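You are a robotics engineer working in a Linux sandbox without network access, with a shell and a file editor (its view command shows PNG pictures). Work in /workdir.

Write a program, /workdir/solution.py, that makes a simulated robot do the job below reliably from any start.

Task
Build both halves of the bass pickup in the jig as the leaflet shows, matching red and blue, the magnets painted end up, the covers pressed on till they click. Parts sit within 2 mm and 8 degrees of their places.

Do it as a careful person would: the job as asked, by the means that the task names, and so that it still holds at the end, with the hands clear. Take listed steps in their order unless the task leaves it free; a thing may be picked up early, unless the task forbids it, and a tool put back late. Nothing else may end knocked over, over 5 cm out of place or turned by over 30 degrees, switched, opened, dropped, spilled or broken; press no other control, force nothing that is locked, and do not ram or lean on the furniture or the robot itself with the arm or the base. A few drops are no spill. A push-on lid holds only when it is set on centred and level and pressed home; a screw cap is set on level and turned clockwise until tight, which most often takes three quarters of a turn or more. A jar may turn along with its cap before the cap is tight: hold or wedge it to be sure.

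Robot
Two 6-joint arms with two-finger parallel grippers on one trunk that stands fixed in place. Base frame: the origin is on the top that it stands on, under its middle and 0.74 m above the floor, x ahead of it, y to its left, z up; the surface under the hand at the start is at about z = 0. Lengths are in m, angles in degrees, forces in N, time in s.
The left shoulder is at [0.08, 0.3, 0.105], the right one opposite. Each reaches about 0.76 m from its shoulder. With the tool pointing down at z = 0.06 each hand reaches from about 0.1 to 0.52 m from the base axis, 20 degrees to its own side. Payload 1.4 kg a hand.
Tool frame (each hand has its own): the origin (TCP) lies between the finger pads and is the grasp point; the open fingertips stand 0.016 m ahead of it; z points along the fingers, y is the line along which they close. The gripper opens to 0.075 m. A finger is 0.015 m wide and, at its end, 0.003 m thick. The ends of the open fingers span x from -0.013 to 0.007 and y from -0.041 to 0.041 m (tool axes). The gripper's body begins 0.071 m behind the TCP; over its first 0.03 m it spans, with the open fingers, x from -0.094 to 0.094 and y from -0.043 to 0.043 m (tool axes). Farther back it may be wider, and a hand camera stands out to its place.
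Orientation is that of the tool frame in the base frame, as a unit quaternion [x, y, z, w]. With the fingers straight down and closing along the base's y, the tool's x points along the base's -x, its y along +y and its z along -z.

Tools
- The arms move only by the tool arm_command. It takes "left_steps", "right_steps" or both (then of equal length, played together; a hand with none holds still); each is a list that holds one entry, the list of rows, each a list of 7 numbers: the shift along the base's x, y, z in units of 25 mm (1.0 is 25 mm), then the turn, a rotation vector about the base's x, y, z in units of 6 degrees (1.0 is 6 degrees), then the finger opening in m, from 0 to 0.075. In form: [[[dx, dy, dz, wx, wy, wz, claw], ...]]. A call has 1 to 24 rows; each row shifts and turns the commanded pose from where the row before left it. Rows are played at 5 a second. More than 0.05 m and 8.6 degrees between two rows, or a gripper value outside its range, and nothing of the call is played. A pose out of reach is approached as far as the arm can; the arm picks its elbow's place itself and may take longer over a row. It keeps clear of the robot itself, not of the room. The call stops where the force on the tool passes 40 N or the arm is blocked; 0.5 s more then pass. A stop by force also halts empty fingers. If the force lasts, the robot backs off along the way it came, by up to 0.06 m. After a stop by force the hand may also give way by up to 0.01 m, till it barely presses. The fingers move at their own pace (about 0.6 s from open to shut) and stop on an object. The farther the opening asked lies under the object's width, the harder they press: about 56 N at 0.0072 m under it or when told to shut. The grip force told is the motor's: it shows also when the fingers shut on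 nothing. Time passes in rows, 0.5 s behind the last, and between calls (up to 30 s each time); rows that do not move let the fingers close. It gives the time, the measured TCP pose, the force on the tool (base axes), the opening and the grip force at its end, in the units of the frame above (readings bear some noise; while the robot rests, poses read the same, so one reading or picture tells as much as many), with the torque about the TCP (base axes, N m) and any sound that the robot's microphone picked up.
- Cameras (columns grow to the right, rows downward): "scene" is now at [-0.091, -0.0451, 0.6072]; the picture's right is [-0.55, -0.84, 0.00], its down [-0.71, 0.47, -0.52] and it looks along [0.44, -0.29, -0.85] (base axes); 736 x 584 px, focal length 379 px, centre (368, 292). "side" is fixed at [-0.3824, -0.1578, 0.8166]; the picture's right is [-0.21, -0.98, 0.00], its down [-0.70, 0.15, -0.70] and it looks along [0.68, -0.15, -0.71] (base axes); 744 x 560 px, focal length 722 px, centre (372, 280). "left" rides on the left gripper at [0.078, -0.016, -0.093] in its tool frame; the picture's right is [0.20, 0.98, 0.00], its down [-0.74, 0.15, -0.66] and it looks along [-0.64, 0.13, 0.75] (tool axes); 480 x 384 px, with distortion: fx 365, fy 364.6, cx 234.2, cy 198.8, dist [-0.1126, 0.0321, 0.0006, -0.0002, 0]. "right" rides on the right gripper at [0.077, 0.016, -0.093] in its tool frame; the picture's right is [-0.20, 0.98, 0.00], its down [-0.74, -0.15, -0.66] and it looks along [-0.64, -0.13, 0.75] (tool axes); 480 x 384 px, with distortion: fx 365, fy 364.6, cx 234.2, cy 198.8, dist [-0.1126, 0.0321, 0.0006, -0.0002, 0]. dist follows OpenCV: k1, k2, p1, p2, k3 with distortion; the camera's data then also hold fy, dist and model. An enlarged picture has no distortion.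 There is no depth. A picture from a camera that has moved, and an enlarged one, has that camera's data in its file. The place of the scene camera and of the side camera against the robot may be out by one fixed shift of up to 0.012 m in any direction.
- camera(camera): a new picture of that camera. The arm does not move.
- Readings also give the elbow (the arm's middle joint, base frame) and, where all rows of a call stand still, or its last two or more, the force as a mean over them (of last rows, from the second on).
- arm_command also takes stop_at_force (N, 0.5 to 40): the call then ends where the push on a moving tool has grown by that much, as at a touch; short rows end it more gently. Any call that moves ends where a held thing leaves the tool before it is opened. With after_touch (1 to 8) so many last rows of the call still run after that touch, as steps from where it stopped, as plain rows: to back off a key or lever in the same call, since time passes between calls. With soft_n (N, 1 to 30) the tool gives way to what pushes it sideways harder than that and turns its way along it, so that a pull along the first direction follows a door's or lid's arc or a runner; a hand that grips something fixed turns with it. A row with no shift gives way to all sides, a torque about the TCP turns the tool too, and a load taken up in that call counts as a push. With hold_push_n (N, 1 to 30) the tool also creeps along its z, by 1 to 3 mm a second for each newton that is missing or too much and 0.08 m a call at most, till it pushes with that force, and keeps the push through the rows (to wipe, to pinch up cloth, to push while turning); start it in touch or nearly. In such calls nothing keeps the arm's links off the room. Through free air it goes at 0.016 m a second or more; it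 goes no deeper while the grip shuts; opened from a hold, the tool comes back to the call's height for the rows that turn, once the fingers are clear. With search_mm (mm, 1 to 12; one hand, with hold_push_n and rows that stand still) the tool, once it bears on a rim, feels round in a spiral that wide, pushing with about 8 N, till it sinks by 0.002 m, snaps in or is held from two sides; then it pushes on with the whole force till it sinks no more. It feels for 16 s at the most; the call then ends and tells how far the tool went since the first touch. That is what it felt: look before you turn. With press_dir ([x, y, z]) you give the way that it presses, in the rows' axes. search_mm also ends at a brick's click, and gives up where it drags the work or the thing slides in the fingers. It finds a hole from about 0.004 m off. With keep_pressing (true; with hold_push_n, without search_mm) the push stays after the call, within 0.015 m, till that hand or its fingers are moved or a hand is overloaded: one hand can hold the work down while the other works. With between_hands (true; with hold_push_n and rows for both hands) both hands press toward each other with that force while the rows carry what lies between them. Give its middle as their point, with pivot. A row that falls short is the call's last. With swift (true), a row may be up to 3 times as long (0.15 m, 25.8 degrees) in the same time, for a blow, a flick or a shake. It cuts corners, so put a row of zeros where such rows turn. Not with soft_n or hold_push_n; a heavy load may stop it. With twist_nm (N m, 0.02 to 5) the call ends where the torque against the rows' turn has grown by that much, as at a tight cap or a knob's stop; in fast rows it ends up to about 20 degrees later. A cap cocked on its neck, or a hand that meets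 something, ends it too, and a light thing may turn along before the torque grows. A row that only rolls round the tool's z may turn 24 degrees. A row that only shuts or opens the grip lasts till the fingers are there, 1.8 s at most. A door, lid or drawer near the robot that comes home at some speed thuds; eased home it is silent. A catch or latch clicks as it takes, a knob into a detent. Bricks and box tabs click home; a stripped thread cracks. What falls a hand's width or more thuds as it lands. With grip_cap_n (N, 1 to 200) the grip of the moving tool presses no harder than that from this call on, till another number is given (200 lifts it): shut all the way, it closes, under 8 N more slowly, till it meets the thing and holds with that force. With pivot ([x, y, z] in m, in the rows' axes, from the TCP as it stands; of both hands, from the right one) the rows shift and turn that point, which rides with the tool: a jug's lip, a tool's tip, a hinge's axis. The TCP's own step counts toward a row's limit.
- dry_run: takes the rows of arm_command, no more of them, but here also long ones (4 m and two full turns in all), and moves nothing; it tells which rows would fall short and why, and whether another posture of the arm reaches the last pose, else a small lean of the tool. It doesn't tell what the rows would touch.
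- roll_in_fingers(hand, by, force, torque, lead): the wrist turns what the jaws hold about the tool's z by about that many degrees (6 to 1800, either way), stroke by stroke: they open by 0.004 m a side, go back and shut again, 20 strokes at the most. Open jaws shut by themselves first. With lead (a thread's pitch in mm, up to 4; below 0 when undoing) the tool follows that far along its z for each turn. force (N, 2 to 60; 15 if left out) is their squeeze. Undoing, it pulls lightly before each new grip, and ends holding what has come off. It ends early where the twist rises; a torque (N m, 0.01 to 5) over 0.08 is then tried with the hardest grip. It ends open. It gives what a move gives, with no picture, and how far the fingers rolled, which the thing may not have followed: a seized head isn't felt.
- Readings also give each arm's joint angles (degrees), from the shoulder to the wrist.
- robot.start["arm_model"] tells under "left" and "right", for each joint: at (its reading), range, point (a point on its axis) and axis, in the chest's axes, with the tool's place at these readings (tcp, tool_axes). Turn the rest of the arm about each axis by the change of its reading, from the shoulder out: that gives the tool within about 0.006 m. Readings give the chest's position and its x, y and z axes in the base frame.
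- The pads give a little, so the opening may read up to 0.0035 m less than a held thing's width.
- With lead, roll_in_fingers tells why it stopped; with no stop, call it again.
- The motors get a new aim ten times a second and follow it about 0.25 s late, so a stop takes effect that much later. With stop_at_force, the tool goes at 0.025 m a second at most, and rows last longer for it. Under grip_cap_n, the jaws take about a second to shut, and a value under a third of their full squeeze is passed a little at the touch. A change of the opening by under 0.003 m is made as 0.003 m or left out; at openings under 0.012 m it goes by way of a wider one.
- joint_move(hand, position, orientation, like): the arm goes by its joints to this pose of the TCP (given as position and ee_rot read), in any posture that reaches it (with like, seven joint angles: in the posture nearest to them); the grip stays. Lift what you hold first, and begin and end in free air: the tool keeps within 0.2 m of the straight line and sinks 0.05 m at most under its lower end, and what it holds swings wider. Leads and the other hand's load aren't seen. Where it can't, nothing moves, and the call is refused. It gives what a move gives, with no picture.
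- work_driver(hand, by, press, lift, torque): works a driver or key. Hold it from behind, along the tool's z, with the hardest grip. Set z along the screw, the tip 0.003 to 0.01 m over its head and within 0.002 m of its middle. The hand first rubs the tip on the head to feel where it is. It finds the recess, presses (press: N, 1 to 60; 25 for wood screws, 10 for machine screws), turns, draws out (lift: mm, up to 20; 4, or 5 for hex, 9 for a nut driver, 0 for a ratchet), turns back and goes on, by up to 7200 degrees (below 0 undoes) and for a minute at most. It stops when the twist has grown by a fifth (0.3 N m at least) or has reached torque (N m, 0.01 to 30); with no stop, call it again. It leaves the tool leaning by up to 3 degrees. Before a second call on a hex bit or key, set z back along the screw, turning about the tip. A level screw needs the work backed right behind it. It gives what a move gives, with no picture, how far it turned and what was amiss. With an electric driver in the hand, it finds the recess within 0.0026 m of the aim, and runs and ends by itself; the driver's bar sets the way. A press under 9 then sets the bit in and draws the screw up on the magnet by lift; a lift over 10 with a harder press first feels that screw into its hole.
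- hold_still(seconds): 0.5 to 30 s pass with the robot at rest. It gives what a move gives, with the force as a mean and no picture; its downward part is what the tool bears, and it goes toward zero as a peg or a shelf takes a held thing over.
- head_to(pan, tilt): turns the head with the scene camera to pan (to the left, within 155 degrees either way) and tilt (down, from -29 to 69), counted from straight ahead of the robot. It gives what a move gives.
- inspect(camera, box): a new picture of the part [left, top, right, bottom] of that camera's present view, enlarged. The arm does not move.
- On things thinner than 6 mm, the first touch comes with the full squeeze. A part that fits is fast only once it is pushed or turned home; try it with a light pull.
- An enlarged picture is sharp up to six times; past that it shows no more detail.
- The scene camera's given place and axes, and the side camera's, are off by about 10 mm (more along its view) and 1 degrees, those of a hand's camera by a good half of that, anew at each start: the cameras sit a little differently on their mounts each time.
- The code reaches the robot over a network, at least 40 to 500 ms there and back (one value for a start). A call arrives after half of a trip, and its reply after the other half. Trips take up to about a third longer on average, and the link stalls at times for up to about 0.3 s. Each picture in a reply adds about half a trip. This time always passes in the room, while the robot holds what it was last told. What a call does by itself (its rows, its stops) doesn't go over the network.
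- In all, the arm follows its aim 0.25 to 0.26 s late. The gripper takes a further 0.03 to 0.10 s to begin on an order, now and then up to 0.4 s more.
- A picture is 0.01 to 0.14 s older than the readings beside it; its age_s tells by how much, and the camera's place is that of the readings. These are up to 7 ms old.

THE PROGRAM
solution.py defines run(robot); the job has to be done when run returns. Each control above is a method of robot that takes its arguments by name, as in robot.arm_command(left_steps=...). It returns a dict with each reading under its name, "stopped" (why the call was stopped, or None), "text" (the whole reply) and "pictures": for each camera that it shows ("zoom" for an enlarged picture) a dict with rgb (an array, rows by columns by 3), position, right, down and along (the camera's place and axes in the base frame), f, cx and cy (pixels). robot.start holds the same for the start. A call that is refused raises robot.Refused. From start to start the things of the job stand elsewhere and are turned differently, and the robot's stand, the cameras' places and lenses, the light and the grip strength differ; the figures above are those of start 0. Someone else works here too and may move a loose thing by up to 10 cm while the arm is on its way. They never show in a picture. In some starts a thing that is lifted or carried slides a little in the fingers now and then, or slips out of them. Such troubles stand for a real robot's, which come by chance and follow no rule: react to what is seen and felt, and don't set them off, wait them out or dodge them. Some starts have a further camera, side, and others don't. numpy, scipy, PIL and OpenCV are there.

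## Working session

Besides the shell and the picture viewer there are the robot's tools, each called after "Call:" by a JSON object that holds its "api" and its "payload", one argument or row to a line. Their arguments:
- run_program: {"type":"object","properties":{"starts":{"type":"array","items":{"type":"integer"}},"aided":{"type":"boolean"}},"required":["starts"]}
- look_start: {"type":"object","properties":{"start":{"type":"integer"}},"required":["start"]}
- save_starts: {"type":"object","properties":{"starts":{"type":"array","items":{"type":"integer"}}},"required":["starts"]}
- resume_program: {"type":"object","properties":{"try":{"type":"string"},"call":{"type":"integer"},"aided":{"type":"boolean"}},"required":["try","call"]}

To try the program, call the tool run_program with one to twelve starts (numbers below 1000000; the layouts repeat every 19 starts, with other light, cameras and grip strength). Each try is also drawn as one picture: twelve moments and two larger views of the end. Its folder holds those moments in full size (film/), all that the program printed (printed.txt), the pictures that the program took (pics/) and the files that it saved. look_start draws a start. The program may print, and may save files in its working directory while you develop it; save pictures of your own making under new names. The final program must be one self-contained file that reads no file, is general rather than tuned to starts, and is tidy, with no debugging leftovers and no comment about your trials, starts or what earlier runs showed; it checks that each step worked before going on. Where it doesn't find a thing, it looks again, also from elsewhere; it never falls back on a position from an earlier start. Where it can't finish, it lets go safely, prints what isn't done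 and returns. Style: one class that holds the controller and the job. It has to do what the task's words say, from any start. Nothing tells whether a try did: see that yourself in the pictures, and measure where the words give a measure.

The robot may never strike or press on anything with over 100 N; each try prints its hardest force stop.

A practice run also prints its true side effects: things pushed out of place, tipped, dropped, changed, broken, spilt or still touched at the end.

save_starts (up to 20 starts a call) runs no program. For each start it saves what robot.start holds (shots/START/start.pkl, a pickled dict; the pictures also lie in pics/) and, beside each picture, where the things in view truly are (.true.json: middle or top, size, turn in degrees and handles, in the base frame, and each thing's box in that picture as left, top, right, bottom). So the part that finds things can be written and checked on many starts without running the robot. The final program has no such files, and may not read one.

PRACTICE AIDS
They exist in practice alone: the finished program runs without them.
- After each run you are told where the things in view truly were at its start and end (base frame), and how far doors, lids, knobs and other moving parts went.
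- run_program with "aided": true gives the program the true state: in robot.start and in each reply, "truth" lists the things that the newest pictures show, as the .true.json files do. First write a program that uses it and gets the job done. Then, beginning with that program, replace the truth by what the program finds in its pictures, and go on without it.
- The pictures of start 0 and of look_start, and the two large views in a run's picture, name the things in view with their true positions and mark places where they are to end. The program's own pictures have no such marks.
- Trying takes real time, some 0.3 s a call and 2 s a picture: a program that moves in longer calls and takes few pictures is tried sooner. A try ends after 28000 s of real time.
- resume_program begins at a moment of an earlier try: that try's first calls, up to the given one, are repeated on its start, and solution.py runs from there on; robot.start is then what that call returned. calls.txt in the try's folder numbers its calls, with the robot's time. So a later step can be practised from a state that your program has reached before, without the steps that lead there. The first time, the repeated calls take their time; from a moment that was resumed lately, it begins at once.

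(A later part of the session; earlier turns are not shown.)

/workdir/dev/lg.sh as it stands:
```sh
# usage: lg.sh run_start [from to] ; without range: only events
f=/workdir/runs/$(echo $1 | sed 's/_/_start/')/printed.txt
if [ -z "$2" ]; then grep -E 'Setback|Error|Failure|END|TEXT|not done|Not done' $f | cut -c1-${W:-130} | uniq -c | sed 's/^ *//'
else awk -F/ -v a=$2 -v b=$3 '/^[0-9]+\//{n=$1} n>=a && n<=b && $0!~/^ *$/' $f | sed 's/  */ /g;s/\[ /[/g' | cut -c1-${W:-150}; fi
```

```bash
cd /workdir && cat src/o_plan.py src/f_grasp.py src/e_spot.py
```

```text
    # ------------------------------------------------------------ planning

    def jig_bodies(self):
        slab = planes(apply(self.jig, box(*SIZES["jig"][:2], 0, JIG_TOP)))
        return [slab, *bracket_bodies(self.jig), *(body_of(part, self.jig) for part in self.built)]

    def tall_obstacles(self, arm):
        """The robot's other parts, the leaflet and the wall behind it, each with a margin."""
        other = self.arms[arm is self.arms[0]]
        bodies = [grown(body, 4) for body in self.trunk] + [grown(planes(balls_at(other, PARKED, 75)[:, :3]), 45)]
        if self.leaflet is not None:
            bodies += [grown(planes(apply(self.leaflet, LEAFLET)), 10),
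                       planes(apply(self.leaflet @ pose(y=700), box(2000, 500, -500, 1500)))]
        return bodies

    def obstacles(self, arm, without=None):
        return (self.tall_obstacles(arm) + self.jig_bodies()
                + [body_of(thing) for thing in self.loose if thing is not without])

    def room_at(self, arm, tool, gap, obstacles, lift=CARRY_HEIGHT):
        """The clearance on the way down to a tool pose; below zero if the arm can't go that way."""
        low = posture_for(arm, tool)
        path = None if low is None else rising_path(arm, low, lift)
        if path is None:
            return -1.0
        balls = np.vstack([balls_at(arm, path[i], gap) for i in (0, 1, -1)])
        return min(clearance(balls, obstacles), np.abs(arm.limits.T + arm.offset - low).min() / DEG / 2)

    def approach(self, seat, hold, obstacles):
        """The pose in which a part that is held so goes best into its seat, or None."""
        turns = (0, 180, 20, -20, 160, -160) if seat.kind == "magnet" else (0, 180)
        options = []
        for turn in turns:
            goal = seat_pose(seat, self.jig) @ pose(rz=turn * DEG)
            room = self.room_at(self.builder, goal @ inv(hold), 45, obstacles, ENTRY_DEPTHS[seat.kind] + 25)
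            options.append((min(room, 12) - (turn % 180 > 0), goal))
        room, goal = max(options, key=lambda option: option[0])
        return goal if room > 3 else None

    def plans(self, thing, seat, arms):
        """The ways to take a thing, the best first. A direct one lets it go into the seat as it is held."""
        obstacles = {arm.name: self.obstacles(arm, thing) for arm in arms}
        tall, queue = self.tall_obstacles(self.builder), []
        for grasp in grasps(thing):
            for arm in arms:
                direct = grasp.plain and arm is self.builder and seat is not None
                cost = grasp.cost + RELAY_COST * (not direct) + 20 * (arm is not self.builder)
                heapq.heappush(queue, (cost, len(queue), False, SimpleNamespace(**vars(grasp), arm=arm, direct=direct)))
        while queue:
            cost, order, checked, plan = heapq.heappop(queue)
            if checked:
                yield plan
                continue
            tool = thing.pose @ inv(plan.hold)
            room = self.room_at(plan.arm, tool, plan.opening, obstacles[plan.arm.name])
            if room > 1:
                if plan.direct and self.approach(seat, plan.hold, tall) is None:
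                    plan.direct, cost = False, cost + RELAY_COST
                cost += 80 * sum(norm(coordinates(inv(tool) @ failed) * LEVER) < 45 for failed in self.shunned)
                heapq.heappush(queue, (cost + 100 / min(room, 15), order, True, plan))

    def free_spots(self, arm, seat):
        """Poses in which the arm can set its load down so that the builder can take it well, the nearest first."""
        load, obstacles = arm.load, self.obstacles(arm)
        table = planes(np.vstack([self.tabletop, (0, 0), *(other.points[0, :2] for other in self.arms)]))
        places = np.mgrid[0:600:20, -700:700:20, 5:6].reshape(3, -1).T
        room = np.min([outside(body, places) for body in obstacles], axis=0) - SIZES[load.kind][0]
        reach = norm(places[:, :2] - self.builder.points[0, :2], axis=1)
        cost = (norm(places - self.tool(arm)[:3, 3], axis=1) / 10 + np.abs(reach - 300) / 5 - np.minimum(room, 45)
                + 3 * np.maximum(outside(table, places[:, :2]) + 25, 0))
        usable = (room > 15) & (reach > 170) & (reach < 430) & (outside(table, places[:, :2]) < 0)
        for x, y, _ in places[usable][np.argsort(cost[usable])][:60]:
            bearing = np.arctan2(y - arm.points[0, 1], x - arm.points[0, 0])
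            for turn in np.radians([0, 30, -30, 60, -60, 90, -90]):
                goal = pose(x, y, rz=bearing + turn - heading(inv(arm.hold) @ DOWN))
                if self.room_at(arm, goal @ inv(arm.hold), arm.gap + 16, obstacles) > 5:
                    plan = next(self.plans(make_thing(load.kind, load.colour, goal), seat, [self.builder]), None)
                    if plan and (plan.direct or seat is None):
                        yield goal

    def routes(self, arm, goal):
        """Paths to a posture that keep clear of everything known, the shortest first."""
        start, obstacles = arm.angles, self.obstacles(arm)

        def room(angles):
            balls = balls_at(arm, angles, max(arm.gap, arm.opening))
            if arm.load is not None:
                balls = np.vstack([balls, carried(part_balls(arm.load.kind), tool_pose(arm, angles) @ arm.hold)])
            return clearance(balls, obstacles)

        def swung(posture, like):
            return np.r_[like[0], posture[1:5], like[5]]

        shapes = [posture_for(arm, pose(*arm.points[0, :2] + (radius, 0), height, ry=(90 - height) / 250) @ DOWN)
                  for radius, height in ((320, 90), (230, 90), (300, 150), (160, 130))]
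        shapes = [shape for shape in shapes if shape is not None] + [PARKED]
        middle = (start + goal) / 2
        detours = [[]] + [[swung(shape, like)] for shape in shapes[:-1] for like in (middle, goal, start)]
        detours += [[swung(shape, start * roll), swung(shape, goal * roll)]
                    for shape in shapes for roll in (np.ones(6), np.arange(6) < 5)]
        least = min(room(start), room(goal))
        for needed in (min(8, least - 1), min(0, least - 3)):
            for stops in detours:
                path = [step for a, b in zip([start, *stops], [*stops, goal]) for step in level_path(arm, a, b)]
                if all(room(angles) > needed for angles in path):
                    yield path

    def reaches(self, arm, path):
        """Whether the robot would follow these postures to the end."""
        commands = [path[i] - arm.offset for i in np.unique(np.linspace(0, len(path) - 1, 24).round().astype(int))]
        steps = [[row for row, _ in self.rows(arm, commands, split=False)]]
        return "fall short" not in self.robot.dry_run(**{arm.name + "_steps": steps})["text"]

    def travel(self, arm, tool, height=0.0):
        """Takes the tool to that height over a pose to which it can go down. Returns whether there was a way."""
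        low = posture_for(arm, tool)
        up = None if low is None else rising_path(arm, low, height)
        for path in islice(self.routes(arm, up[-1]), 4) if up else ():
            if self.reaches(arm, path + up[::-1]):
                self.move(arm, path)
                return True
        return False

    def park(self, arm):
        if np.abs(arm.angles - PARKED).max() > 8 * DEG:
            path = None if self.jig is None else next(self.routes(arm, PARKED), None)
            self.move(arm, path or level_path(arm, arm.angles, PARKED))

    def engage(self, arm):
        """Gets an arm ready to work, with the other one out of its way."""
        self.park(self.arms[arm is self.arms[0]])
        if arm.sightings is None:
            self.calibrate(arm)


# ---------------------------------------------------------------- ways to take a part

TIP_HEIGHTS = {"plate": 2.5, "coil": 7.0, "magnet": 11.0, "cover": 4.0}     # of the fingertips over the underside
ENTRY_DEPTHS = {"plate": BRACKET_HEIGHT, "coil": 5.0, "magnet": 14.0, "cover": 9.0}
SEATED = {"plate": 1.5, "coil": 1.8, "magnet": 7.5, "cover": 5.5}            # how high over its seat it may be let go
GRIP = 30.0
CARRY_HEIGHT = 52.0
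RELAY_COST = 60.0


def grasps(thing):
    """The ways to take a thing: its pose in the tool frame, its width between the pads, the opening, and a cost.

    With a plain one the thing can go straight into the jig; the others serve to bring it nearer.
    """
    half_length, half_width, _ = SIZES[thing.kind]
    round_one = thing.kind == "magnet"
    for turn in range(0, 360, 15 if round_one else 90):
        lengthwise = not round_one and turn % 180 == 90
        width = 2 * (half_length if lengthwise else half_width)
        for shift in (0,) if round_one else (0, -7) if lengthwise else (0, -6, 6, -19, 19):
            for tilt in (0, 10, -10, 18, -20, 27, -30, 35, 41, 46, 50):
                tips = TIP_HEIGHTS[thing.kind] + (0 if round_one else 6 * np.sin(abs(tilt) * DEG))
                tool = pose(rz=turn * DEG) @ pose(shift, 0, tips, ry=-tilt * DEG) @ pose(1, 0, FINGERTIP) @ DOWN
                for play in (22, 12):
                    yield SimpleNamespace(hold=inv(tool), width=width, opening=min(width + play, 75),
                                          plain=-10 <= tilt <= 18 and abs(shift) < 8 and not lengthwise,
                                          cost=0.6 * abs(tilt) + abs(shift) + 15 * lengthwise + (22 - play) / 2)


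def seat_pose(seat, jig):
    """Where a part belongs, given the jig's pose."""
    return jig @ (seat.offset if seat.base is None else seat.base.pose @ seat.offset)


def turned_like(kind, frame, other):
    """Of the poses that are the same for this kind of part, the one that is turned most like the other."""
    turn = heading(inv(frame) @ other)
    return frame @ pose(rz=turn if kind == "magnet" else turn - wrap(turn, np.pi))


# ---------------------------------------------------------------- spotting things by their colour

CELL = 2.0
MAP_HEIGHT = 12.0
SORTS = (("holder", None, "brown"), ("cover", None, "cream"), ("coil", "red", "red"), ("coil", "blue", "blue"),
         ("plate", None, "brass"), ("magnet", "red", "red"), ("magnet", "blue", "blue"))


def colour_map(view):
    """The view as a map from above, its cells sorted by how their colour differs from the table's wood."""
    eye = view.pose[:3, 3]
    border = on_plane(view, np.mgrid[0:1:5j, 0:1:5j].reshape(2, -1).T * view.size, MAP_HEIGHT)[:, :2]
    low = np.max([border.min(axis=0), eye[:2] - 2 * eye[2], (-500, -1100)], axis=0)
    high = np.min([border.max(axis=0), eye[:2] + 2 * eye[2], (900, 1100)], axis=0)
    x, y = np.meshgrid(*(np.arange(a, b, CELL) for a, b in zip(low, high)))
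    points = np.dstack([x, y, np.full_like(x, MAP_HEIGHT)])
    pixels = project(view, apply(inv(view.pose), points))
    seen = in_picture(view, pixels, 0)
    red, green, blue = np.moveaxis(np.log(sample(view.rgb, pixels) + 6), 2, 0)
    greener, bluer = green - red, blue - green
    woody = seen & (greener > -0.55) & (greener < -0.15) & (bluer > -0.9) & (bluer < -0.3) & (red > 4.2)
    usual = [np.median(channel[woody]) if woody.sum() > 0.05 * seen.sum() else value
             for channel, value in ((greener, -0.34), (bluer, -0.55), (green, 4.6))]
    greener, bluer, lighter = greener - usual[0], bluer - usual[1], green - usual[2]
    woody = 1.0 * (seen & (np.abs(greener) < 0.12) & (np.abs(bluer) < 0.2))
    greener, bluer, lighter = (channel - cv2.blur(channel * woody, (90, 90)) / (cv2.blur(woody, (90, 90)) + 0.02)
                               for channel in (greener, bluer, lighter))
    masks = {"red": (greener < -0.25) & (bluer > 0.1) & (red > 3.8),
             "blue": (bluer > 0.7) & (greener + bluer > 1.15) & (blue > 3.7),
             "brass": (2 * greener - bluer > 0.16) & (greener > -0.2) & (np.hypot(greener, bluer) > 0.15),
             "cream": (greener > 0.17) & (bluer > 0.1) & (lighter > 0.25),
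             "brown": (np.abs(greener) < 0.25) & (bluer > 0.06) & (bluer < 0.5) & (lighter < 0),
             "wood": (np.abs(greener) < 0.12) & (np.abs(bluer) < 0.2)}
    return SimpleNamespace(points=points, eye=eye, masks={name: np.float32(mask & seen) for name, mask in masks.items()})


def patches(chart, shade, half_length, half_width, height):
    """Pose on the table and clearness of each patch of this shade and size."""
    reach = int((np.hypot(half_length, half_width) + 14) / CELL)
    y, x = np.mgrid[-reach:reach + 1, -reach:reach + 1] * CELL
    turns, scores = np.arange(0, np.pi, np.pi / 18 if half_length > half_width else np.pi), []
    for turn in turns:
        beyond = np.maximum(np.abs(x * np.cos(turn) + y * np.sin(turn)) - half_length,
                            np.abs(y * np.cos(turn) - x * np.sin(turn)) - half_width)
        inside, around = beyond < 0, (beyond > 2) & (beyond < 9)
        scores.append(cv2.filter2D(chart.masks[shade], -1, inside / inside.sum() - 1.5 * around / around.sum()))
    best = cv2.blur(np.max(scores, axis=0), (3, 3)) * (cv2.blur(chart.masks["wood"], (70, 70)) > 0.1)
    result = []
    while best.max() > 0.3 and len(result) < 40:
        row, column = np.unravel_index(best.argmax(), best.shape)
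        turn = turns[np.argmax([score[row, column] for score in scores])]
        result.append((pose(*at_height(chart.eye, chart.points[row, column], height)[:2], rz=turn), best.max()))
        cv2.circle(best, (int(column), int(row)), int((half_length + 6) / CELL), 0, -1)
    return result


def spot_jig(view, parts):
    """The pose of the jig with these parts on it, found from the red and the blue label, or None."""
    chart, fits = colour_map(view), []
    reds, blues = (patches(chart, colour, 32, 9, JIG_TOP) for colour in NESTS)
    for red, blue in ((red[:2, 3], blue[:2, 3]) for red, _ in reds for blue, _ in blues):
        if 80 < norm(blue - red) < 112:
            guess = pose(*(red + blue) / 2, rz=np.arctan2(*(blue - red)[::-1])) @ pose(y=31)
            fits.append(fit_around(view, jig_edges, guess, [20, 20, 12, 1.2, 1.2, 6], (6, 4, 2, 1, 1),
                                   [body_of(part, guess) for part in parts]))
    best = max(fits, key=lambda fit: fit.count, default=None)
    return best.pose if best and best.share > 0.6 else None


def spot_leaflet(view):
    """The pose of the leaflet's foot, found among the straight borders of the table's wood, or None."""
    chart, fits = colour_map(view), []
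    wood = cv2.medianBlur(np.uint8(255 * chart.masks["wood"]), 9)
    border = cv2.morphologyEx(wood, cv2.MORPH_GRADIENT, np.ones((3, 3)))
    lines = cv2.HoughLinesP(border, 1, DEG, 70, minLineLength=200 / CELL, maxLineGap=40 / CELL)
    for line in () if lines is None else lines.reshape(-1, 2, 2):
        ends = at_height(chart.eye, chart.points[line[:, 1], line[:, 0]], 0)
        frame = pose(*ends.mean(axis=0), rz=np.arctan2(*(ends[1] - ends[0])[1::-1]))
        frame = frame @ pose(rz=np.pi * (apply(inv(frame), chart.eye)[1] > 0))
        slack = norm(ends[1] - ends[0]) / 2 - LEAFLET[1, 0]
        fits += [fit_edges(view, leaflet_edges, frame @ pose(shift), [50, 50, 5, 1, 1, 8], (30, 20, 10, 5, 3))
                 for shift in (-slack, 0, slack)]
    best = max(fits, key=lambda fit: fit.count, default=None)
    return best.pose if best and best.share > 0.45 else None


def fit_thing(view, thing, spread, doubt, blockers):
    """Fits a thing that lies within the doubt of its pose. spread: across, up (mm), lean and turn (degrees).

    Rims have parallel edges that a fit can mix up, so it is begun anew beside, before and behind its result.
    """
    across, up, tip, turn = spread
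    spread, model = [across, across, up, tip, tip, 0.05 if thing.kind == "magnet" else turn], edges_of(thing)
    reaches = [doubt] + [reach for reach in (3, 2, 1.2, 0.7, 0.4, 0.3) if reach < doubt]
    best = fit_around(view, model, thing.pose, spread, reaches, blockers)
    sight = best.pose[:3, 3] - view.pose[:3, 3]
    shifts = [(0, 0), (-1.5, 0), (1.5, 0), (-3, 0), (3, 0), (0, -1.8), (0, 1.8)]
    for _ in range(2 if best.share > 0.3 else 0):
        guesses = [pose(*sight * scale) @ best.pose @ pose(*shift) for shift in shifts for scale in (0, -0.025, 0.025)]
        rival = max((fit_edges(view, model, guess, spread, (1.0, 0.6, 0.3), blockers, thing.pose) for guess in guesses),
                    key=lambda fit: fit.count)
        if rival.count < 1.02 * best.count:
            break
        best = rival
    return best


def hole_is_empty(view, mouth, blockers):
    """Whether a coil's hole shows dark where a magnet's painted top would be seen; None if that is hidden."""
    eye = view.pose[:3, 3]
    spot = at_height(eye, apply(mouth, (0, 0, 2.5)), mouth[2, 3])
    points = np.vstack([spot + box(0.8, 0.8, 0, 0)[::2], apply(mouth, box(2, 9, 0, 0)[::2])])
    pixels = project(view, apply(inv(view.pose), points))
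    colours, seen = np.log(sample(view.rgb, pixels[None])[0] + 6), in_picture(view, pixels) & ~hidden(points, blockers, eye)
    if seen[:4].all() and seen[4:].any():
        return bool(norm(colours[:4].mean(axis=0) - colours[4:][seen[4:]], axis=1).min() > 1.3)
    return None


def floor_under(point, things):
    """The height at which a magnet stands there: on the table, in a holder or in a plate."""
    floors = {"holder": 6.0, "plate": PLATE_FLOOR}
    return max([0.0] + [floors[thing.kind] for thing in things if thing.kind in floors
                        and (np.abs(apply(inv(thing.pose), point)[:2]) < np.subtract(SIZES[thing.kind][:2], 4)).all()])


def spot_things(view, blockers, known=()):
    """The loose things in a view. Magnets may stand in these or in the known ones."""
    chart, things = colour_map(view), []
    for kind, colour, shade in SORTS:
        height = SIZES[kind][2]
        for guess, score in patches(chart, shade, *SIZES[kind]):
            top = apply(guess, [(0, 0, height)])
            taken = [body_of(other) for other in things if kind != "magnet" or other.colour == colour]
            if hidden(top, blockers, chart.eye)[0] or hidden(at_height(chart.eye, top, 0), taken, chart.eye, 2)[0]:
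                continue
            if kind == "magnet":
                floor = floor_under(at_height(chart.eye, top[0], height + 5), [*things, *known])
                guess = pose(*at_height(chart.eye, top[0], height + floor)[:2], floor)
            thing = make_thing(kind, colour, guess)
            fit = fit_thing(view, thing, (6, 2.5, 1.5, 10), 2 if kind == "magnet" else 4, blockers)
            if fit.share > max(0.55, 1.15 - score) and fit.in_sight > 0.4:
                thing.pose, thing.trust = levelled(fit.pose, guess[2, 3]), fit.share + score
                things.append(thing)
    return things
```

```bash
cd /workdir && cat src/a_geometry.py src/b_edges.py src/c_models.py
```

```text
"""Builds both halves of the split bass pickup in its jig.

Lengths are in millimetres and angles in radians, except at the calls to the robot.
Poses are 4x4 matrices. A part's frame lies in the middle of its underside, x along its length.
"""
import heapq
from itertools import islice
from types import SimpleNamespace

import cv2
import numpy as np
from scipy.optimize import least_squares
from scipy.spatial import ConvexHull
from scipy.spatial.transform import Rotation

DEG = np.pi / 180
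inv = np.linalg.inv
norm = np.linalg.norm


# ---------------------------------------------------------------- geometry

def pose(x=0.0, y=0.0, z=0.0, rx=0.0, ry=0.0, rz=0.0):
    """The pose with this position and rotation vector."""
    result = np.eye(4)
    result[:3, :3] = cv2.Rodrigues(np.array([rx, ry, rz], float))[0]
    result[:3, 3] = x, y, z
    return result


def coordinates(frame):
    """Position and rotation vector of a pose."""
    r = frame[:3, :3]
    skew = np.array([r[2, 1] - r[1, 2], r[0, 2] - r[2, 0], r[1, 0] - r[0, 1]]) / 2
    sine, cosine = norm(skew), (np.trace(r) - 1) / 2
    if cosine < -0.9:
        return np.r_[frame[:3, 3], Rotation.from_matrix(r).as_rotvec()]
    return np.r_[frame[:3, 3], skew * np.arctan2(sine, cosine) / max(sine, 1e-15)]


def apply(frame, points):
    return np.asarray(points, float) @ frame[:3, :3].T + frame[:3, 3]


def raised(frame, height):
    return pose(z=height) @ frame


def heading(frame):
    return np.arctan2(frame[1, 0], frame[0, 0])


def levelled(frame, height=None):
    return pose(*frame[:2, 3], frame[2, 3] if height is None else height, rz=heading(frame))


def lean(frame):
    """Angle between the frame's z and the vertical."""
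    return np.arccos(np.clip(frame[2, 2], -1, 1))


def at_height(eye, point, height):
    """The point at that height on the same line of sight."""
    return eye + (point - eye) * (eye[2] - height) / (eye[2] - point[..., 2:])


def wrap(angle, period=2 * np.pi):
    return (angle + period / 2) % period - period / 2


def box(half_x, half_y, low, high):
    return np.array([(x, y, z) for x in (-half_x, half_x) for y in (-half_y, half_y) for z in (low, high)], float)


def planes(corners):
    """The bounding planes (outward normal, offset) of a convex body."""
    return np.unique(ConvexHull(corners).equations.round(6), axis=0)


def outside(body, points):
    """How far at least each point lies outside a convex body given by its planes."""
    return (points @ body[:, :-1].T + body[:, -1]).max(axis=-1)


def hidden(points, bodies, eye=np.zeros(3), margin=0.5):
    """Which points lie, for the eye, in or behind one of the convex bodies."""
    result = np.zeros(len(points), bool)
    for body in bodies:
        slope = (points - eye) @ body[:, :3].T
        crossing = (margin - body[:, 3] - body[:, :3] @ eye) / np.where(slope == 0, 1e-9, slope)
        enter = np.where(slope < 0, crossing, 0).max(axis=1)
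        leave = np.where(slope >= 0, crossing, 1).min(axis=1)
        result |= enter < np.minimum(leave, 1)
    return result


# ---------------------------------------------------------------- fitting edge models to pictures
# An edge model has a row for each sample: point, tangent (the inside lies to its left as the
# camera sees it), the colour direction in which the inside differs (zeros for any) and the
# farthest that it may be sought without being mistaken for a neighbouring edge.

ANY = np.zeros(3)
DARK = np.array([-0.58, -0.58, -0.58])
REDDER = np.array([0.75, -0.6, -0.15])
BLUER = np.array([-0.65, -0.1, 0.75])


def make_view(picture):
    """A picture with its lens data and the camera pose that the robot reports."""
    axes = np.array([picture["right"], picture["down"], picture["along"]]).T
    rgb = np.asarray(picture["rgb"], np.float32)
    return SimpleNamespace(
        rgb=cv2.GaussianBlur(rgb, (0, 0), 0.8),
        size=np.array(rgb.shape[1::-1]),
        focal=np.array([picture["f"], picture.get("fy", picture["f"])]),
        centre=np.array([picture["cx"], picture["cy"]]) - 0.5,
        dist=np.array(picture.get("dist", np.zeros(5)), float),
        pose=pose(*np.array(picture["position"]) * 1000, *Rotation.from_matrix(axes).as_rotvec()))


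def project(view, points):
    """Pixels of points in the camera frame."""
    depth = np.maximum(points[..., 2], 1.0)
    x, y = np.clip(points[..., 0] / depth, -9, 9), np.clip(points[..., 1] / depth, -9, 9)
    if view.dist.any():
        k1, k2, p1, p2, k3 = view.dist
        r = np.minimum(x * x + y * y, 2.0)
        gain = 1 + r * (k1 + r * (k2 + r * k3))
        x, y = x * gain + 2 * p1 * x * y + p2 * (r + 2 * x * x), y * gain + 2 * p2 * x * y + p1 * (r + 2 * y * y)
    return np.stack([x, y], axis=-1) * view.focal + view.centre


def rays(view, pixels):
    """Directions (camera frame, depth 1) of pixels."""
    flat = (np.reshape(pixels, (-1, 1, 2)) - view.centre) / view.focal
    flat = cv2.undistortPoints(flat, np.eye(3), view.dist)[:, 0]
    return np.c_[flat, np.ones(len(flat))]


def on_plane(view, pixels, height):
    """Where the pixels' rays meet the level plane at that height."""
    along = rays(view, pixels) @ view.pose[:3, :3].T
    return view.pose[:3, 3] + along * (height - view.pose[2, 3]) / np.minimum(along[:, 2:], -1e-3)


def in_picture(view, pixels, border=4):
    return ((pixels > border) & (pixels < view.size - 1 - border)).all(axis=-1)


def sample(image, pixels):
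    pixels = np.asarray(pixels, np.float32)
    return cv2.remap(image, pixels[..., 0], pixels[..., 1], cv2.INTER_LINEAR, borderMode=cv2.BORDER_REPLICATE)


def line_edge(start, end, count, colour=ANY, reach=np.inf):
    start, end = np.array(start, float), np.array(end, float)
    points = np.linspace(start, end, count + 2)[1:-1]
    return np.c_[points, np.tile(np.r_[(end - start) / norm(end - start), colour, reach], (count, 1))]


def circle_edge(x, radius, z, colour, count=24, reach=np.inf):
    angle = (np.arange(count) + 0.5) * 2 * np.pi / count
    c, s = np.cos(angle), np.sin(angle)
    return np.c_[x + radius * c, radius * s, np.full(count, z), -s, c, np.tile([0, *colour, reach], (count, 1))]


def rectangle_edge(a, b, z, colour, corner=0.0, spacing=2.0, reach=np.inf):
    """The straight sides of a rectangle with half sizes a, b and rounded corners."""
    c, d = a - corner, b - corner
    sides = (((-c, -b), (c, -b), c), ((a, -d), (a, d), d), ((c, b), (-c, b), c), ((-a, d), (-a, -d), d))
    return np.vstack([line_edge((*p, z), (*q, z), int(2 * half / spacing), colour, reach) for p, q, half in sides])


def moved(edges, frame):
    return np.c_[apply(frame, edges[:, :3]), edges[:, 3:6] @ frame[:3, :3].T, edges[:, 6:]]


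def facing(edges, eye):
    """Cosine between the line of sight and the upright wall under each sample of a level edge."""
    sight = eye - edges[:, :3]
    return (sight[:, 0] * edges[:, 4] - sight[:, 1] * edges[:, 3]) / norm(sight, axis=1)


def silhouette(top_edges, foot, eye):
    """The outline of an upright prism: its foot where the wall faces the eye, else its top."""
    result = top_edges.copy()
    result[facing(top_edges, eye) > 0, 2] = foot
    return result


def find_edges(view, edges, reach):
    """Seeks each sample (camera frame) across its edge: pixel found, normal, and the contrast there."""
    pixels = project(view, edges[:, :3])
    along = project(view, edges[:, :3] + 0.1 * edges[:, 3:6]) - pixels
    along /= norm(along, axis=1, keepdims=True) + 1e-12
    across = np.c_[-along[:, 1], along[:, 0]]
    steps = np.arange(-reach - 2, reach + 3)
    line = pixels[:, None] + across[:, None] * steps[:, None]
    profile = sum(sample(view.rgb, line + shift * along[:, None]) for shift in (-1.5, 0, 1.5)) / 3
    change = (profile[:, :-2] - profile[:, 2:]) / 2
    colour = edges[:, None, 6:9]
    score = np.where(colour.any(axis=2), (change * colour).sum(axis=2), norm(change, axis=2))
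    middle = score[:, 1:-1]
    peaks = middle * ((middle >= score[:, :-2]) & (middle > score[:, 2:])) * np.exp(-0.5 * (steps[2:-2] / reach) ** 2)
    rows, best = np.arange(len(edges)), peaks.argmax(axis=1)
    before, at, after = (score[rows, best + i] for i in range(3))
    offset = steps[2:-2][best] + np.clip(0.5 * (before - after) / np.minimum(before - 2 * at + after, -1e-6), -1, 1)
    return pixels + across * offset[:, None], across, peaks[rows, best]


def fit_edges(view, model, guess, spread, reaches, blockers=(), anchor=None):
    """Fits a thing's pose to a view.

    model(eye) gives the edges, spread how far each of the thing's six coordinates (mm, degrees)
    may lie from the anchor (the guess, unless given), reaches the search distance of each round,
    blockers the bodies that hide edges. The result has the pose, the count of matched samples,
    their share of those in sight, and the share of all that are in sight.
    """
    frame, anchor = guess, guess if anchor is None else anchor
    prior = np.diag((np.array(spread) * np.repeat([1, DEG], 3)) ** -2.0)
    into_camera, eye = inv(view.pose), view.pose[:3, 3]
    nudges = [pose(*(1e-5 * axis)) for axis in np.eye(6)]
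    for reach in reaches:
        every = model(apply(inv(frame), eye))
        seen = apply(into_camera @ frame, every[:, :3])
        scale = view.focal[0] / max(np.median(seen[:, 2]), 50)
        pixel_reach = int(np.clip(reach * scale, 2, 40))
        edges = every[in_picture(view, project(view, seen)) & (every[:, 9] * scale >= pixel_reach)
                      & ~hidden(apply(frame, every[:, :3]), blockers, eye)]
        if len(edges) < 8:
            return SimpleNamespace(pose=guess, count=0, share=0.0, in_sight=0.0)
        pixels, across, contrast = find_edges(view, moved(edges, into_camera @ frame), pixel_reach)
        found, noise = contrast > 1.2, np.hypot(0.6, 0.1 * scale)

        def misses(trial):
            return ((project(view, apply(into_camera @ trial, edges[:, :3])) - pixels) * across).sum(axis=1)

        miss = misses(frame)
        slope = np.stack([(misses(frame @ nudge) - miss) / 1e-5 for nudge in nudges], axis=1)
        for step in range(4):
            width = max(0.7 * pixel_reach * 0.7 ** step, noise)
            weight = found * np.tanh(contrast / 3) / (width * (1 + (miss / width) ** 2)) ** 2 * min(1, 60 / len(edges))
            pull = slope.T @ (weight * miss) + prior @ coordinates(inv(anchor) @ frame)
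            frame = frame @ pose(*-np.linalg.solve(slope.T @ (slope * weight[:, None]) + prior, pull))
            miss = misses(frame)
    count = np.tanh(contrast / 3)[found & (np.abs(miss) < 1.6 * noise)].sum()
    return SimpleNamespace(pose=frame, count=count, share=count / len(edges), in_sight=len(edges) / len(every))


def fit_around(view, model, guess, spread, reaches, blockers=()):
    """The best of several fits that begin a first reach apart."""
    steps = (0, -reaches[0], reaches[0])
    return max((fit_edges(view, model, guess @ pose(x, y), spread, reaches, blockers, guess)
                for x in steps for y in steps), key=lambda fit: fit.count)


# ---------------------------------------------------------------- the things and the hand

SIZES = {"plate": (31, 15, 8), "coil": (28, 12, 14), "magnet": (4, 4, 19), "cover": (31, 15, 12),
         "holder": (70, 18, 12), "jig": (100, 45, 18)}      # half length, half width, height
JIG_TOP = SIZES["jig"][2]
NESTS = {"red": (-48, 6.1), "blue": (48, 6.1)}              # beside the label of that colour
HOLES = (-17.25, -5.75, 5.75, 17.25)
PAINT = {"red": REDDER, "blue": BLUER}
PAINT_FOOT = 10.5                                           # a magnet is bare below this height
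BRACKET_HEIGHT = 3.8
PLATE_FLOOR = 3.0
LEAFLET = np.array([(-210, 0, 0), (210, 0, 0), (210, 135, 265), (-210, 135, 265), (-210, 193, 0), (210, 193, 0)])
FINGERTIP = 16.0
FINGER = np.array([(-65, -90, 10, 28), (-45, -58, 10, 19), (-8, -24, 8, 5.5),
                   (FINGERTIP, -5, 7, 3)])                  # sections: z, back, front, thickness


def jig_edges(eye, colour=None):
    a, b, wall, end = 31.4, 15.45, 5.6, 17
    c, d = a + wall, b + wall
    sides = (((end, -d), (c - 3, -d), 8), ((c, 3 - d), (c, d - 3), 16), ((c - 3, d), (end, d), 8),
             ((end, d), (end, b), 2), ((end, b), (a, b), 6), ((a, b), (a, -b), 14),
             ((a, -b), (end, -b), 6), ((end, -b), (end, -d), 2))
    bracket = np.vstack([line_edge((*p, 0), (*q, 0), count, DARK) for p, q, count in sides])
    brackets = np.vstack([moved(bracket, pose(*nest, JIG_TOP + BRACKET_HEIGHT, rz=turn))
                          for nest in NESTS.values() for turn in (0, np.pi)])
    labels = [moved(rectangle_edge(31.95, 9, JIG_TOP, PAINT[name], spacing=3), pose(x, -31))
              for name, (x, _) in NESTS.items()]
    rim = rectangle_edge(99.2, 44.5, JIG_TOP, BLUER, spacing=6)
    return np.vstack([silhouette(brackets, JIG_TOP, eye), *labels, rim[facing(rim, eye) < -0.1]])


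def plate_edges(eye, colour=None):
    rim, lip = rectangle_edge(30.8, 14.85, 7.9, ANY, 2), rectangle_edge(28.6, 12.55, 8, ANY, 1, reach=1.3)
    return np.vstack([rim, moved(rim, pose(z=-7.8))[facing(rim, eye) > 0.15], lip,
                      moved(lip, pose(z=PLATE_FLOOR - 8))[facing(lip, eye) < -0.3]])


def coil_edges(eye, colour):
    flange = rectangle_edge(28, 12, 11.8, -DARK if colour == "red" else BLUER, 5, reach=1.2)
    return np.vstack([silhouette(rectangle_edge(28, 12, 14, PAINT[colour], 5), 0, eye),
                      flange[facing(flange, eye) > 0.3], *(circle_edge(x, 4.25, 14, DARK) for x in HOLES)])


def cover_edges(eye, colour=None):
    brow = rectangle_edge(31, 15, 11.7, ANY, 2, reach=1.6)
    return np.vstack([silhouette(rectangle_edge(31, 15, 11.7, ANY, 2), 0, eye), brow[facing(brow, eye) > 0.25],
                      *(circle_edge(x, 4.74, 12, DARK) for x in HOLES)])


def magnet_edges(eye, colour):
    paint, toward = PAINT[colour], pose(rz=np.arctan2(eye[1], eye[0]))
    flanks = [line_edge(*[(0, 4 * side, z) for z in heights[::side]], 6, shade, reach) for side in (1, -1)
              for heights, shade, reach in (((PAINT_FOOT, 18.4), ANY, np.inf), ((2, PAINT_FOOT), ANY, 0.5))]
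    ends = silhouette(circle_edge(0, 4, 18.4, paint, 32), PAINT_FOOT, eye)
    rings = np.vstack([circle_edge(0, 3.4, 19, ANY, reach=0.35), circle_edge(0, 4, 18.4, ANY, reach=0.35),
                       circle_edge(0, 4, 1.6, ANY, reach=0.5)])
    return np.vstack([moved(np.vstack(flanks), toward), ends, rings[facing(rings, eye) > 0]])


def holder_edges(eye, colour=None):
    return np.vstack([silhouette(rectangle_edge(70, 18, 12, ANY, 2, spacing=5), 0, eye),
                      *(circle_edge(x, 5, 12, DARK, 12) for x in (-51, -17, 17, 51))])


def leaflet_edges(eye, colour=None):
    return np.vstack([line_edge(LEAFLET[i], LEAFLET[(i + 1) % 4], 30, -DARK) for i in range(4)])


EDGES = {"jig": jig_edges, "plate": plate_edges, "coil": coil_edges, "cover": cover_edges, "magnet": magnet_edges,
         "holder": holder_edges}


def make_thing(kind, colour, frame):
    return SimpleNamespace(kind=kind, colour=colour, pose=frame, trust=2.0)


def edges_of(thing):
    return lambda eye: EDGES[thing.kind](eye, thing.colour)


def corners_of(thing):
    half_length, half_width, height = SIZES[thing.kind]
    return apply(thing.pose, box(half_length, half_width, 0, height))


def body_of(thing, frame=np.eye(4)):
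    return planes(apply(frame, corners_of(thing)))


def bracket_bodies(jig=np.eye(4)):
    return [planes(apply(jig @ pose(x + side, y, JIG_TOP), box(10, 21, 0, BRACKET_HEIGHT)))
            for x, y in NESTS.values() for side in (-27, 27)]


def finger_edges(eye, gap):
    """The fingers' outline in the tool frame."""
    outer = (((9.74, 18.29, -45), (7.89, 5.02, -8), 20), ((7.89, 4.79, 0), (7, 2.99, 14), 12),
             ((7, 2.52, 14.54), (7, 0.52, 14.54), 2))
    inner = (((7, 0.52, 16), (-4, 0.52, 16), 8), ((-9.29, 0.52, 13), (-39.22, 0.52, -30), 20))
    edges = []
    for side in (1, -1):
        for *ends, count in outer + inner * bool(side * eye[1] < gap / 2 - 3):
            ends = [(x, side * (gap / 2 + y), z) for x, y, z in ends]
            edges.append(line_edge(*ends[::side], count, DARK))
    return np.vstack(edges)


def finger_bodies(gap):
    """The corners of each finger's tip and root in the tool frame."""
    return [np.array([(x, side * (gap / 2 + y), z) for z, back, front, thick in pair
                      for x in (back, front) for y in (0, thick)])
            for side in (1, -1) for pair in (FINGER[1:3], FINGER[2:])]


def hand_balls(gap, camera):
    """Balls (centre, radius) that fill the hand, in the tool frame."""
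    balls = [(x, y, -72, 24) for x in (-75, -44, -12) for y in (-28, 28)]
    balls += [(*camera + (4, 0, -8), 22), (40, 0, -105, 22), (-44, 0, -120, 36), (-44, 0, -166, 40)]
    for z in (14.5, 11, 7, 2, -3, -9, -16, -25, -35, -47, -62):
        back, front, thick = (np.interp(z, FINGER[:, 0], column) for column in FINGER.T[1:])
        balls += [(x, side * (gap + thick) / 2, z, thick / 2)
                  for x in np.linspace(back + thick / 2, front - thick / 2, 5) for side in (1, -1)]
    return np.array(balls, float)


def part_balls(kind):
    """Points round a part's underside, as balls without a radius."""
    half_length, half_width, _ = SIZES[kind]
    return np.array([(x, y, 0, 0) for x in np.linspace(-half_length, half_length, 7) for y in (-half_width, half_width)])
```

```bash
cd /workdir && cat src/d_arm.py; for s in 96 98 99 101 104 109; do echo == $s; sh dev/lg.sh 017_$s; done
```

```text
# ---------------------------------------------------------------- the arm's mechanics

JOINTS = [0, 1, 3, 4, 5, 6]                                         # the readings list one fixed joint too
FINE_JOINTS = [1, 3, 4, 5]
DEAD_BAND = np.array([0.62, 1.4, 1.2, 1.0, 1.05, 1.0]) * DEG        # how far a joint trails its command
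GEAR_GIVE = np.array([0.0, 0.05, 0.03, 0.18, 0.2, 0.08])            # link against motor, per lead of the command
STIFFNESS = np.array([80, 80, 80, 10, 10, 10]) * 1000.0             # N mm a radian
BASE_PLAY = 0.2 * DEG
LEVER = np.array([1, 1, 1, 200, 200, 200])                          # weighs turns against shifts
DOWN = pose(ry=np.pi)                                               # fingers down, the hand camera toward -x
READY = np.radians([0, 10, 105, 65, 90, 0])
PARKED = np.radians([0, -35, 85, 70, 90, 0])


def make_arm(start, name):
    """An arm's model and state.

    Its angles are the true ones: the motors' less their play, plus the offset. The shift takes
    its own readings into the frame in which the things are noted.
    """
    model, chest = start["arm_model"][name], np.round(start["chest position"], 3)
    axes = np.array(model["axis"])[JOINTS]
    angles = np.radians(model["at"])[JOINTS]
    tool = pose(*(model["tcp"] + chest) * 1000, *Rotation.from_matrix(np.transpose(model["tool_axes"])).as_rotvec())
    lens = make_view(start["pictures"][name])
    return SimpleNamespace(
        name=name, axes=axes / norm(axes, axis=1, keepdims=True), tool=tool, zero=angles,
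        points=(np.array(model["point"])[JOINTS] + chest) * 1000, limits=np.radians(model["range"])[JOINTS],
        lens=lens, mount=inv(tool) @ lens.pose,
        motors=angles, angles=angles, command=angles, offset=np.zeros(6), shift=np.zeros(3), sightings=None,
        lag={1: DEAD_BAND.copy(), -1: -DEAD_BAND}, opening=75.0, gap=75.0, load=None, hold=None)


def links(arm, angles):
    """How each link has moved from the model's posture."""
    frames, frame = [], np.eye(4)
    for axis, point, angle in zip(arm.axes, arm.points, angles - arm.zero):
        turn = pose(0, 0, 0, *axis * angle)
        turn[:3, 3] = point - turn[:3, :3] @ point
        frame = frame @ turn
        frames.append(frame)
    return np.array(frames)


def tool_pose(arm, angles):
    return links(arm, angles)[-1] @ arm.tool


def jacobian(arm, frames, point):
    """The shift of a point on the hand, and the hand's turn, for each joint."""
    axes = np.einsum("nij,nj->ni", frames[:, :3, :3], arm.axes)
    pivots = np.einsum("nij,nj->ni", frames[:, :3, :3], arm.points) + frames[:, :3, 3]
    return np.vstack([np.cross(axes, point - pivots).T, axes.T])


def solve(arm, goal, angles, margin=5 * DEG):
    """The joint angles near the given ones that put the tool at the goal, or None."""
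    low, high = arm.limits.T + arm.offset + [[margin], [-margin]]
    low[2] = 20 * DEG + margin      # the elbow stays bent
    for _ in range(25):
        frames = links(arm, angles)
        tool = frames[-1] @ arm.tool
        miss = np.r_[goal[:3, 3] - tool[:3, 3], coordinates(goal @ inv(tool))[3:]] * LEVER
        if norm(miss) < 0.01:
            return angles
        slope = jacobian(arm, frames, tool[:3, 3]) * LEVER[:, None]
        step = np.linalg.solve(slope.T @ slope + np.eye(6), slope.T @ miss)
        angles, before = np.clip(angles + step * min(1, 0.6 / np.abs(step).max()), low, high), angles
        if np.abs(angles - before).max() < 0.02 * np.abs(step).max():
            break
    return None


def motor_angles(arm, reply):
    """The joint readings, sharpened with the finer reading of the tool's pose."""
    angles = np.radians(reply[arm.name + "_joint angles"])[JOINTS]
    frames = links(arm, angles)
    tool = frames[-1] @ arm.tool
    read = pose(*np.array(reply[arm.name + "_position"]) * 1000 + arm.shift,
                *Rotation.from_quat(reply[arm.name + "_ee_rot"]).as_rotvec())
    miss = np.r_[read[:3, 3] - tool[:3, 3], coordinates(read @ inv(tool))[3:]]
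    weight = np.repeat([1 / 0.1, 1 / 8e-4], 3)
    slope = np.vstack([jacobian(arm, frames, tool[:3, 3]) * weight[:, None], np.eye(6) / 6e-4])
    return angles + np.linalg.lstsq(slope, np.r_[miss * weight, np.zeros(6)], rcond=None)[0]


def fit_arm(arm, jig):
    """Finds the joint offsets and the shift with which all the arm's sightings show the jig in this pose."""
    spread = np.r_[np.radians([2, 0.7, 0.7, 2, 2, 2]), 30, 30, 3]

    def misses(values):
        seen = [coordinates(inv(jig) @ pose(*values[6:] - arm.shift) @ tool_pose(arm, angles + values[:6]) @ sighted)
                for angles, sighted in arm.sightings]
        return np.r_[values / spread, np.ravel(seen * LEVER / 0.75)]

    offset, shift = np.split(least_squares(misses, np.r_[arm.offset, arm.shift], x_scale=spread).x, [6])
    arm.points, arm.tool = arm.points + shift - arm.shift, pose(*shift - arm.shift) @ arm.tool
    arm.angles, arm.offset, arm.shift = arm.angles + offset - arm.offset, offset, shift


def gear_play(lead):
    """How far the links trail the motors while the commands lead these by so much."""
    play = GEAR_GIVE * np.clip(lead, -2 * DEAD_BAND, 2 * DEAD_BAND)
    play[0] = BASE_PLAY * np.tanh(lead[0] / (0.15 * DEG))
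    return play


def posture_for(arm, goal):
    """The elbow-up joint angles that put the tool at the goal, or None."""
    outward = goal[:2, 3] - arm.points[0, :2]
    if norm(outward) > 700:
        return None
    bearing = np.arctan2(outward[1], outward[0])
    roll = wrap(heading(goal @ DOWN) - bearing)
    return solve(arm, goal, np.r_[bearing / arm.axes[0, 2], np.radians([25, 95, 60, 90]), roll / arm.axes[5, 2]])


def straight_path(arm, angles, goal):
    """Postures that take the tool to the goal on a straight line, or None."""
    origin = tool_pose(arm, angles)
    way, path = coordinates(inv(origin) @ goal), [angles]
    for share in np.linspace(0, 1, int(norm(way * LEVER) / 12) + 2)[1:]:
        path.append(solve(arm, origin @ pose(*way * share), path[-1], margin=3 * DEG))
        if path[-1] is None:
            return None
    return path[1:]


def rising_path(arm, angles, height):
    """Postures that lift the tool by that height, or None. Once over the parts, a leaning tool also draws back."""
    tool, path = tool_pose(arm, angles), [angles]
    for step in np.linspace(0, height, 5)[1:]:
        path.append(solve(arm, pose(*-0.5 * max(0, step - 15) * tool[:2, 2], step) @ tool, path[-1], margin=3 * DEG))
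        if path[-1] is None:
            return None
    return path


def level_path(arm, angles, goal):
    """Postures that turn all joints evenly to the goal's while the tool's height changes evenly."""
    first, last = tool_pose(arm, angles)[2, 3], tool_pose(arm, goal)[2, 3]
    path = []
    for share in np.linspace(0, 1, int(np.abs(goal - angles).max() / (3 * DEG)) + 2)[1:]:
        between = angles + share * (goal - angles)
        tool = tool_pose(arm, between)
        level = solve(arm, raised(tool, first + share * (last - first) - tool[2, 3]), between, margin=3 * DEG)
        path.append((between, level))
    even, levelled = zip(*path)
    return list(even if max(first, last) > 180 or any(level is None for level in levelled) else levelled)


def arm_balls(arm, angles):
    """Balls along the upper arm, the forearm and the wrist."""
    shoulder, elbow, wrist, knuckle = (apply(frame, point) for frame, point
                                       in zip(links(arm, angles)[1:5], arm.points[1:5]))
    centres = np.vstack([np.linspace(shoulder, elbow, 5)[3:], np.linspace(elbow, wrist, 6)[1:], knuckle])
    return np.c_[centres, np.full(len(centres), 38)]


def carried(balls, frame):
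    return np.c_[apply(frame, balls[:, :3]), balls[:, 3]]


def balls_at(arm, angles, gap):
    """Balls that fill the arm and its hand in that posture."""
    return np.vstack([arm_balls(arm, angles), carried(hand_balls(gap, arm.mount[:3, 3]), tool_pose(arm, angles))])


def clearance(balls, obstacles):
    """The least gap between these balls and these convex bodies."""
    return min((outside(body, balls[:, :3]) - balls[:, 3]).min() for body in obstacles)


def column(foot, head, radius):
    """The planes of a round column between two points."""
    ring = [(radius * np.cos(angle), radius * np.sin(angle), 0) for angle in np.arange(12) * np.pi / 6]
    return planes(np.vstack([np.add(ring, foot), np.add(ring, head)]))


def trunk_bodies(origin, arms):
    """The head's post and the arms' pedestals."""
    post = (((0, 0, 0), (0, 0, 40), 60), ((0, 0, 40), (-10, 0, 95), 48), ((-20, 0, 90), (-160, 0, 600), 26))
    return ([column(origin + foot, origin + head, radius) for foot, head, radius in post]
            + [column((*arm.points[0, :2], 0), (*arm.points[0, :2], 165), 56) for arm in arms])


def grown(body, margin):
    return body - [0, 0, 0, margin]
== 96
1 499/720 TEXT heard: snap
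1 Setback: the cover did not click
3 Setback: the cover would not go in
1     raise Failure("too many setbacks")
1 <run_path>.Failure: too many setbacks
1 848/1121 END built 12 real 1669 cpu 118
== 98
4 Setback: the fingers missed the plate
1     raise Failure("too many setbacks")
1 <run_path>.Failure: too many setbacks
1 147/268 END built 0 real 347 cpu 65
== 99
1 33/57 TEXT stopped in row 10 (left hand): the held thing left the tool; the commanded pose is now the measured one
1 Setback: the left arm stopped: stopped in row 10 (left hand): the held thing left the tool; the commanded pose is now the measured
1 177/284 TEXT stopped in row 6 (left hand): the held thing left the tool; the commanded pose is now the measured one
1 Setback: the left arm stopped: stopped in row 6 (left hand): the held thing left the tool; the commanded pose is now the measured 
1 445/694 TEXT stopped in row 12 (left hand): the held thing left the tool; the commanded pose is now the measured one
1 Setback: the left arm stopped: stopped in row 12 (left hand): the held thing left the tool; the commanded pose is now the measured
3 Setback: the magnet is not where it was
1     raise Failure("too many setbacks")
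1 <run_path>.Failure: too many setbacks
1 509/809 END built 11 real 1046 cpu 119
== 101
3 Setback: the coil would not go in
1 823/1400 TEXT heard: snap
1 Setback: the cover did not click
3 Setback: the cover is not where it was
1     raise Failure("too many setbacks")
1 <run_path>.Failure: too many setbacks
1 1127/1901 END built 12 real 2541 cpu 241
== 104
1 314/483 TEXT left hand out of reach, approached as far as the arm can: row 2 (row 2: the arm would meet the robot's body; short by
1 Setback: the left arm could not follow
1 340/520 TEXT left hand out of reach, approached as far as the arm can: row 2 (row 2: the arm would meet the robot's body; short by
1 Setback: the left arm could not follow
1 510/744 TEXT heard: snap
1 Setback: the cover did not click
3 Setback: the cover would not go in
1     raise Failure("too many setbacks")
1 <run_path>.Failure: too many setbacks
1 807/1137 END built 12 real 1744 cpu 142
== 109
1 223/233 TEXT right hand out of reach, approached as far as the arm can: row 1 (row 1: the arm would meet the robot's body; short b
1 Setback: the right arm could not follow
1 301/289 TEXT right hand out of reach, approached as far as the arm can: row 1 (row 1: the arm would meet the robot's body; short b
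1 Setback: the right arm could not follow
1 Setback: the coil would not go in
1 930/1110 TEXT heard: snap
1 Setback: the cover did not click
3 Setback: the cover would not go in
1     raise Failure("too many setbacks")
1 <run_path>.Failure: too many setbacks
1 1295/1606 END built 12 real 2399 cpu 199
```

```bash
cd /workdir && sh dev/lg.sh 017_96 455 505; echo ===98; sh dev/lg.sh 017_98 0 75
```

```text
456/657 CHECK 0.92 [0. 0. 0. 0. 0. 0.] true [404, -211, 21, 20] 119.0 0
456/657 INSTALL cover red
459/664 hover cover [205.4 -220.2 0. ] right direct tilt 0 open 52 cost 0 q [45. -17. 131. 66. 89. -37.]
460/664 reloc 0.95 [1.9 0.1 0.5 -0.2 -0.5 -0. ] z 0.5 true [194, -209, 0, 0] -98.0 0
463/668 reloc 0.88 [-0.4 0.2 0.6 0.1 -0.4 -0.2] z 1.1 true [194, -209, 0, 0] -98.0 0
473/685 hold 0.88 [-0.3 0.2 0.3 -0.3 -0.4 -0.5] gap 29.7
473/685 m 0.88 0.81 [2.7 -0.5 33.6 0.1 -0.8 0.9] F [-1.3 -0.5 -1.2] true [325, -134, 59, 60] 136.0 1
475/687 m 0.89 0.87 [1. -0. 13.5 -0.7 -0.4 0. ] F [0.2 0.2 0.4] true [323, -132, 40, 40] 135.0 1
478/690 m 0.92 0.85 [-0. 0.8 13.4 -0.6 -0. -0.1] F [0.3 -0.1 -0.2] true [323, -131, 40, 40] 135.0 1
486/701 m 0.99 0.92 [-0.1 0.8 0.8 0.3 0. -0.2] F [0.6 0.5 3.8] true [323, -131, 27, 27] 135.0 0
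494/713 press F [0.6 -0. 1.2] [333.8 -141.6 54.9] lean 0.3 lead [0.2 1.4 1. -1. 0.3 0.3]
495/714 press F [-0.1 -0. 5.3] [333.7 -142. 54.5] lean 0.4 lead [0.2 2.2 1.6 -1.4 1.2 0.3]
496/716 press F [-0.1 -0.1 9.2] [333.3 -141.8 54.4] lean 0.6 lead [0.2 2.9 2.2 -1.7 2.1 0.4]
497/717 press F [1.2 0.1 14.2] [332.9 -141.8 54.1] lean 0.6 lead [0.2 3.8 2.8 -2. 3.1 0.4]
498/718 press F [0.1 0. 16.9] [333.1 -142.5 53.3] lean 0.7 lead [0.3 4.4 3.4 -2.3 4.1 0.4]
499/720 TEXT heard: snap
499/720 press F [0.3 -0.6 21.6] [332.4 -141.8 52. ] lean 0.8 lead [0.1 5.1 4. -2.6 5. 0.3]
500/721 press F [-0.3 0.1 24.5] [330.6 -143. 50.2] lean 1.3 lead [0.2 5.8 4.2 -3. 6. 0.3]
501/723 press F [0. -0. 27.1] [330.3 -143.5 47.4] lean 1.8 lead [0.2 6.1 4.9 -3.3 7. 0.3]
502/724 press F [-0. 0. 30.6] [330.7 -144.4 46.9] lean 1.8 lead [0.3 6.9 5.4 -3.6 7.9 0.4]
503/725 press F [0.2 -0. 34.3] [330.4 -144.1 46.5] lean 1.9 lead [0.2 7.7 6.1 -3.9 8.9 0.3]
504/727 press F [-1.5 -1.6 3.7] [334.2 -141.7 53.3] lean 0.3 lead [0.1 0.4 0.2 -0.5 -0.6 0.3]
Setback: the cover did not click
===98
0/0 SEARCH
2/9 off [-3.8 -5.2 -2.9] park
20/10 found _hol(171,-33,0|1.6) _hol(482,-332,0|1.3) _cov(253,-201,0|1.7) _cov(300,-278,0|1.6) rcoi(155,-143,0|1.8) bcoi(514,-179,0|1.8) _pla(401,-29,
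22/40 off [2.7 6.6 5.6] travel
24/40 cal right 0.15 [-0.2 1.2 0.7 -5.5 -0.2 0.4] [-6.9 8.5 -5.6] [77.4 15.5 -93. ]
24/40 INSTALL plate red
26/48 hover plate [401.1 -29.5 0. ] right direct tilt 0 open 52 cost 0 q [31. 37. 66. 77. 90. 91.]
27/48 reloc 0.91 [1. -8.3 1.2 0.1 -0.3 0. ] z 1.2 true [396, -47, 0, 0] 120.0 0
30/55 reloc 0.84 [1.4 1.6 -0.9 -0.2 -0. 0.2] z 0.3 true [396, -47, 0, 0] 120.0 0
Setback: the fingers missed the plate
38/72 off [-0.4 -0.4 -9.6] rise
38/72 SEARCH
39/77 off [-3.8 -6.1 2.4] park
57/78 found _hol(171,-33,0|1.6) _hol(482,-332,0|1.3) _cov(253,-201,0|1.7) _cov(300,-278,0|1.6) rcoi(155,-143,0|1.7) bcoi(514,-179,0|1.8) _pla(401,-29,
60/111 hover plate [401.1 -29.5 0. ] right direct tilt 0 open 52 cost 0 q [43. 40. 61. 79. 89. -77.]
61/111 reloc 0.61 [-6.9 -0.3 0.5 -0.1 -0.2 -0.1] z 0.5 true [396, -47, 0, 0] 120.0 0
65/118 reloc 0.85 [-6.1 1.6 -1. -0.8 1.9 -0.1] z -0.4 true [396, -47, 0, 0] 120.0 0
Setback: the fingers missed the plate
```

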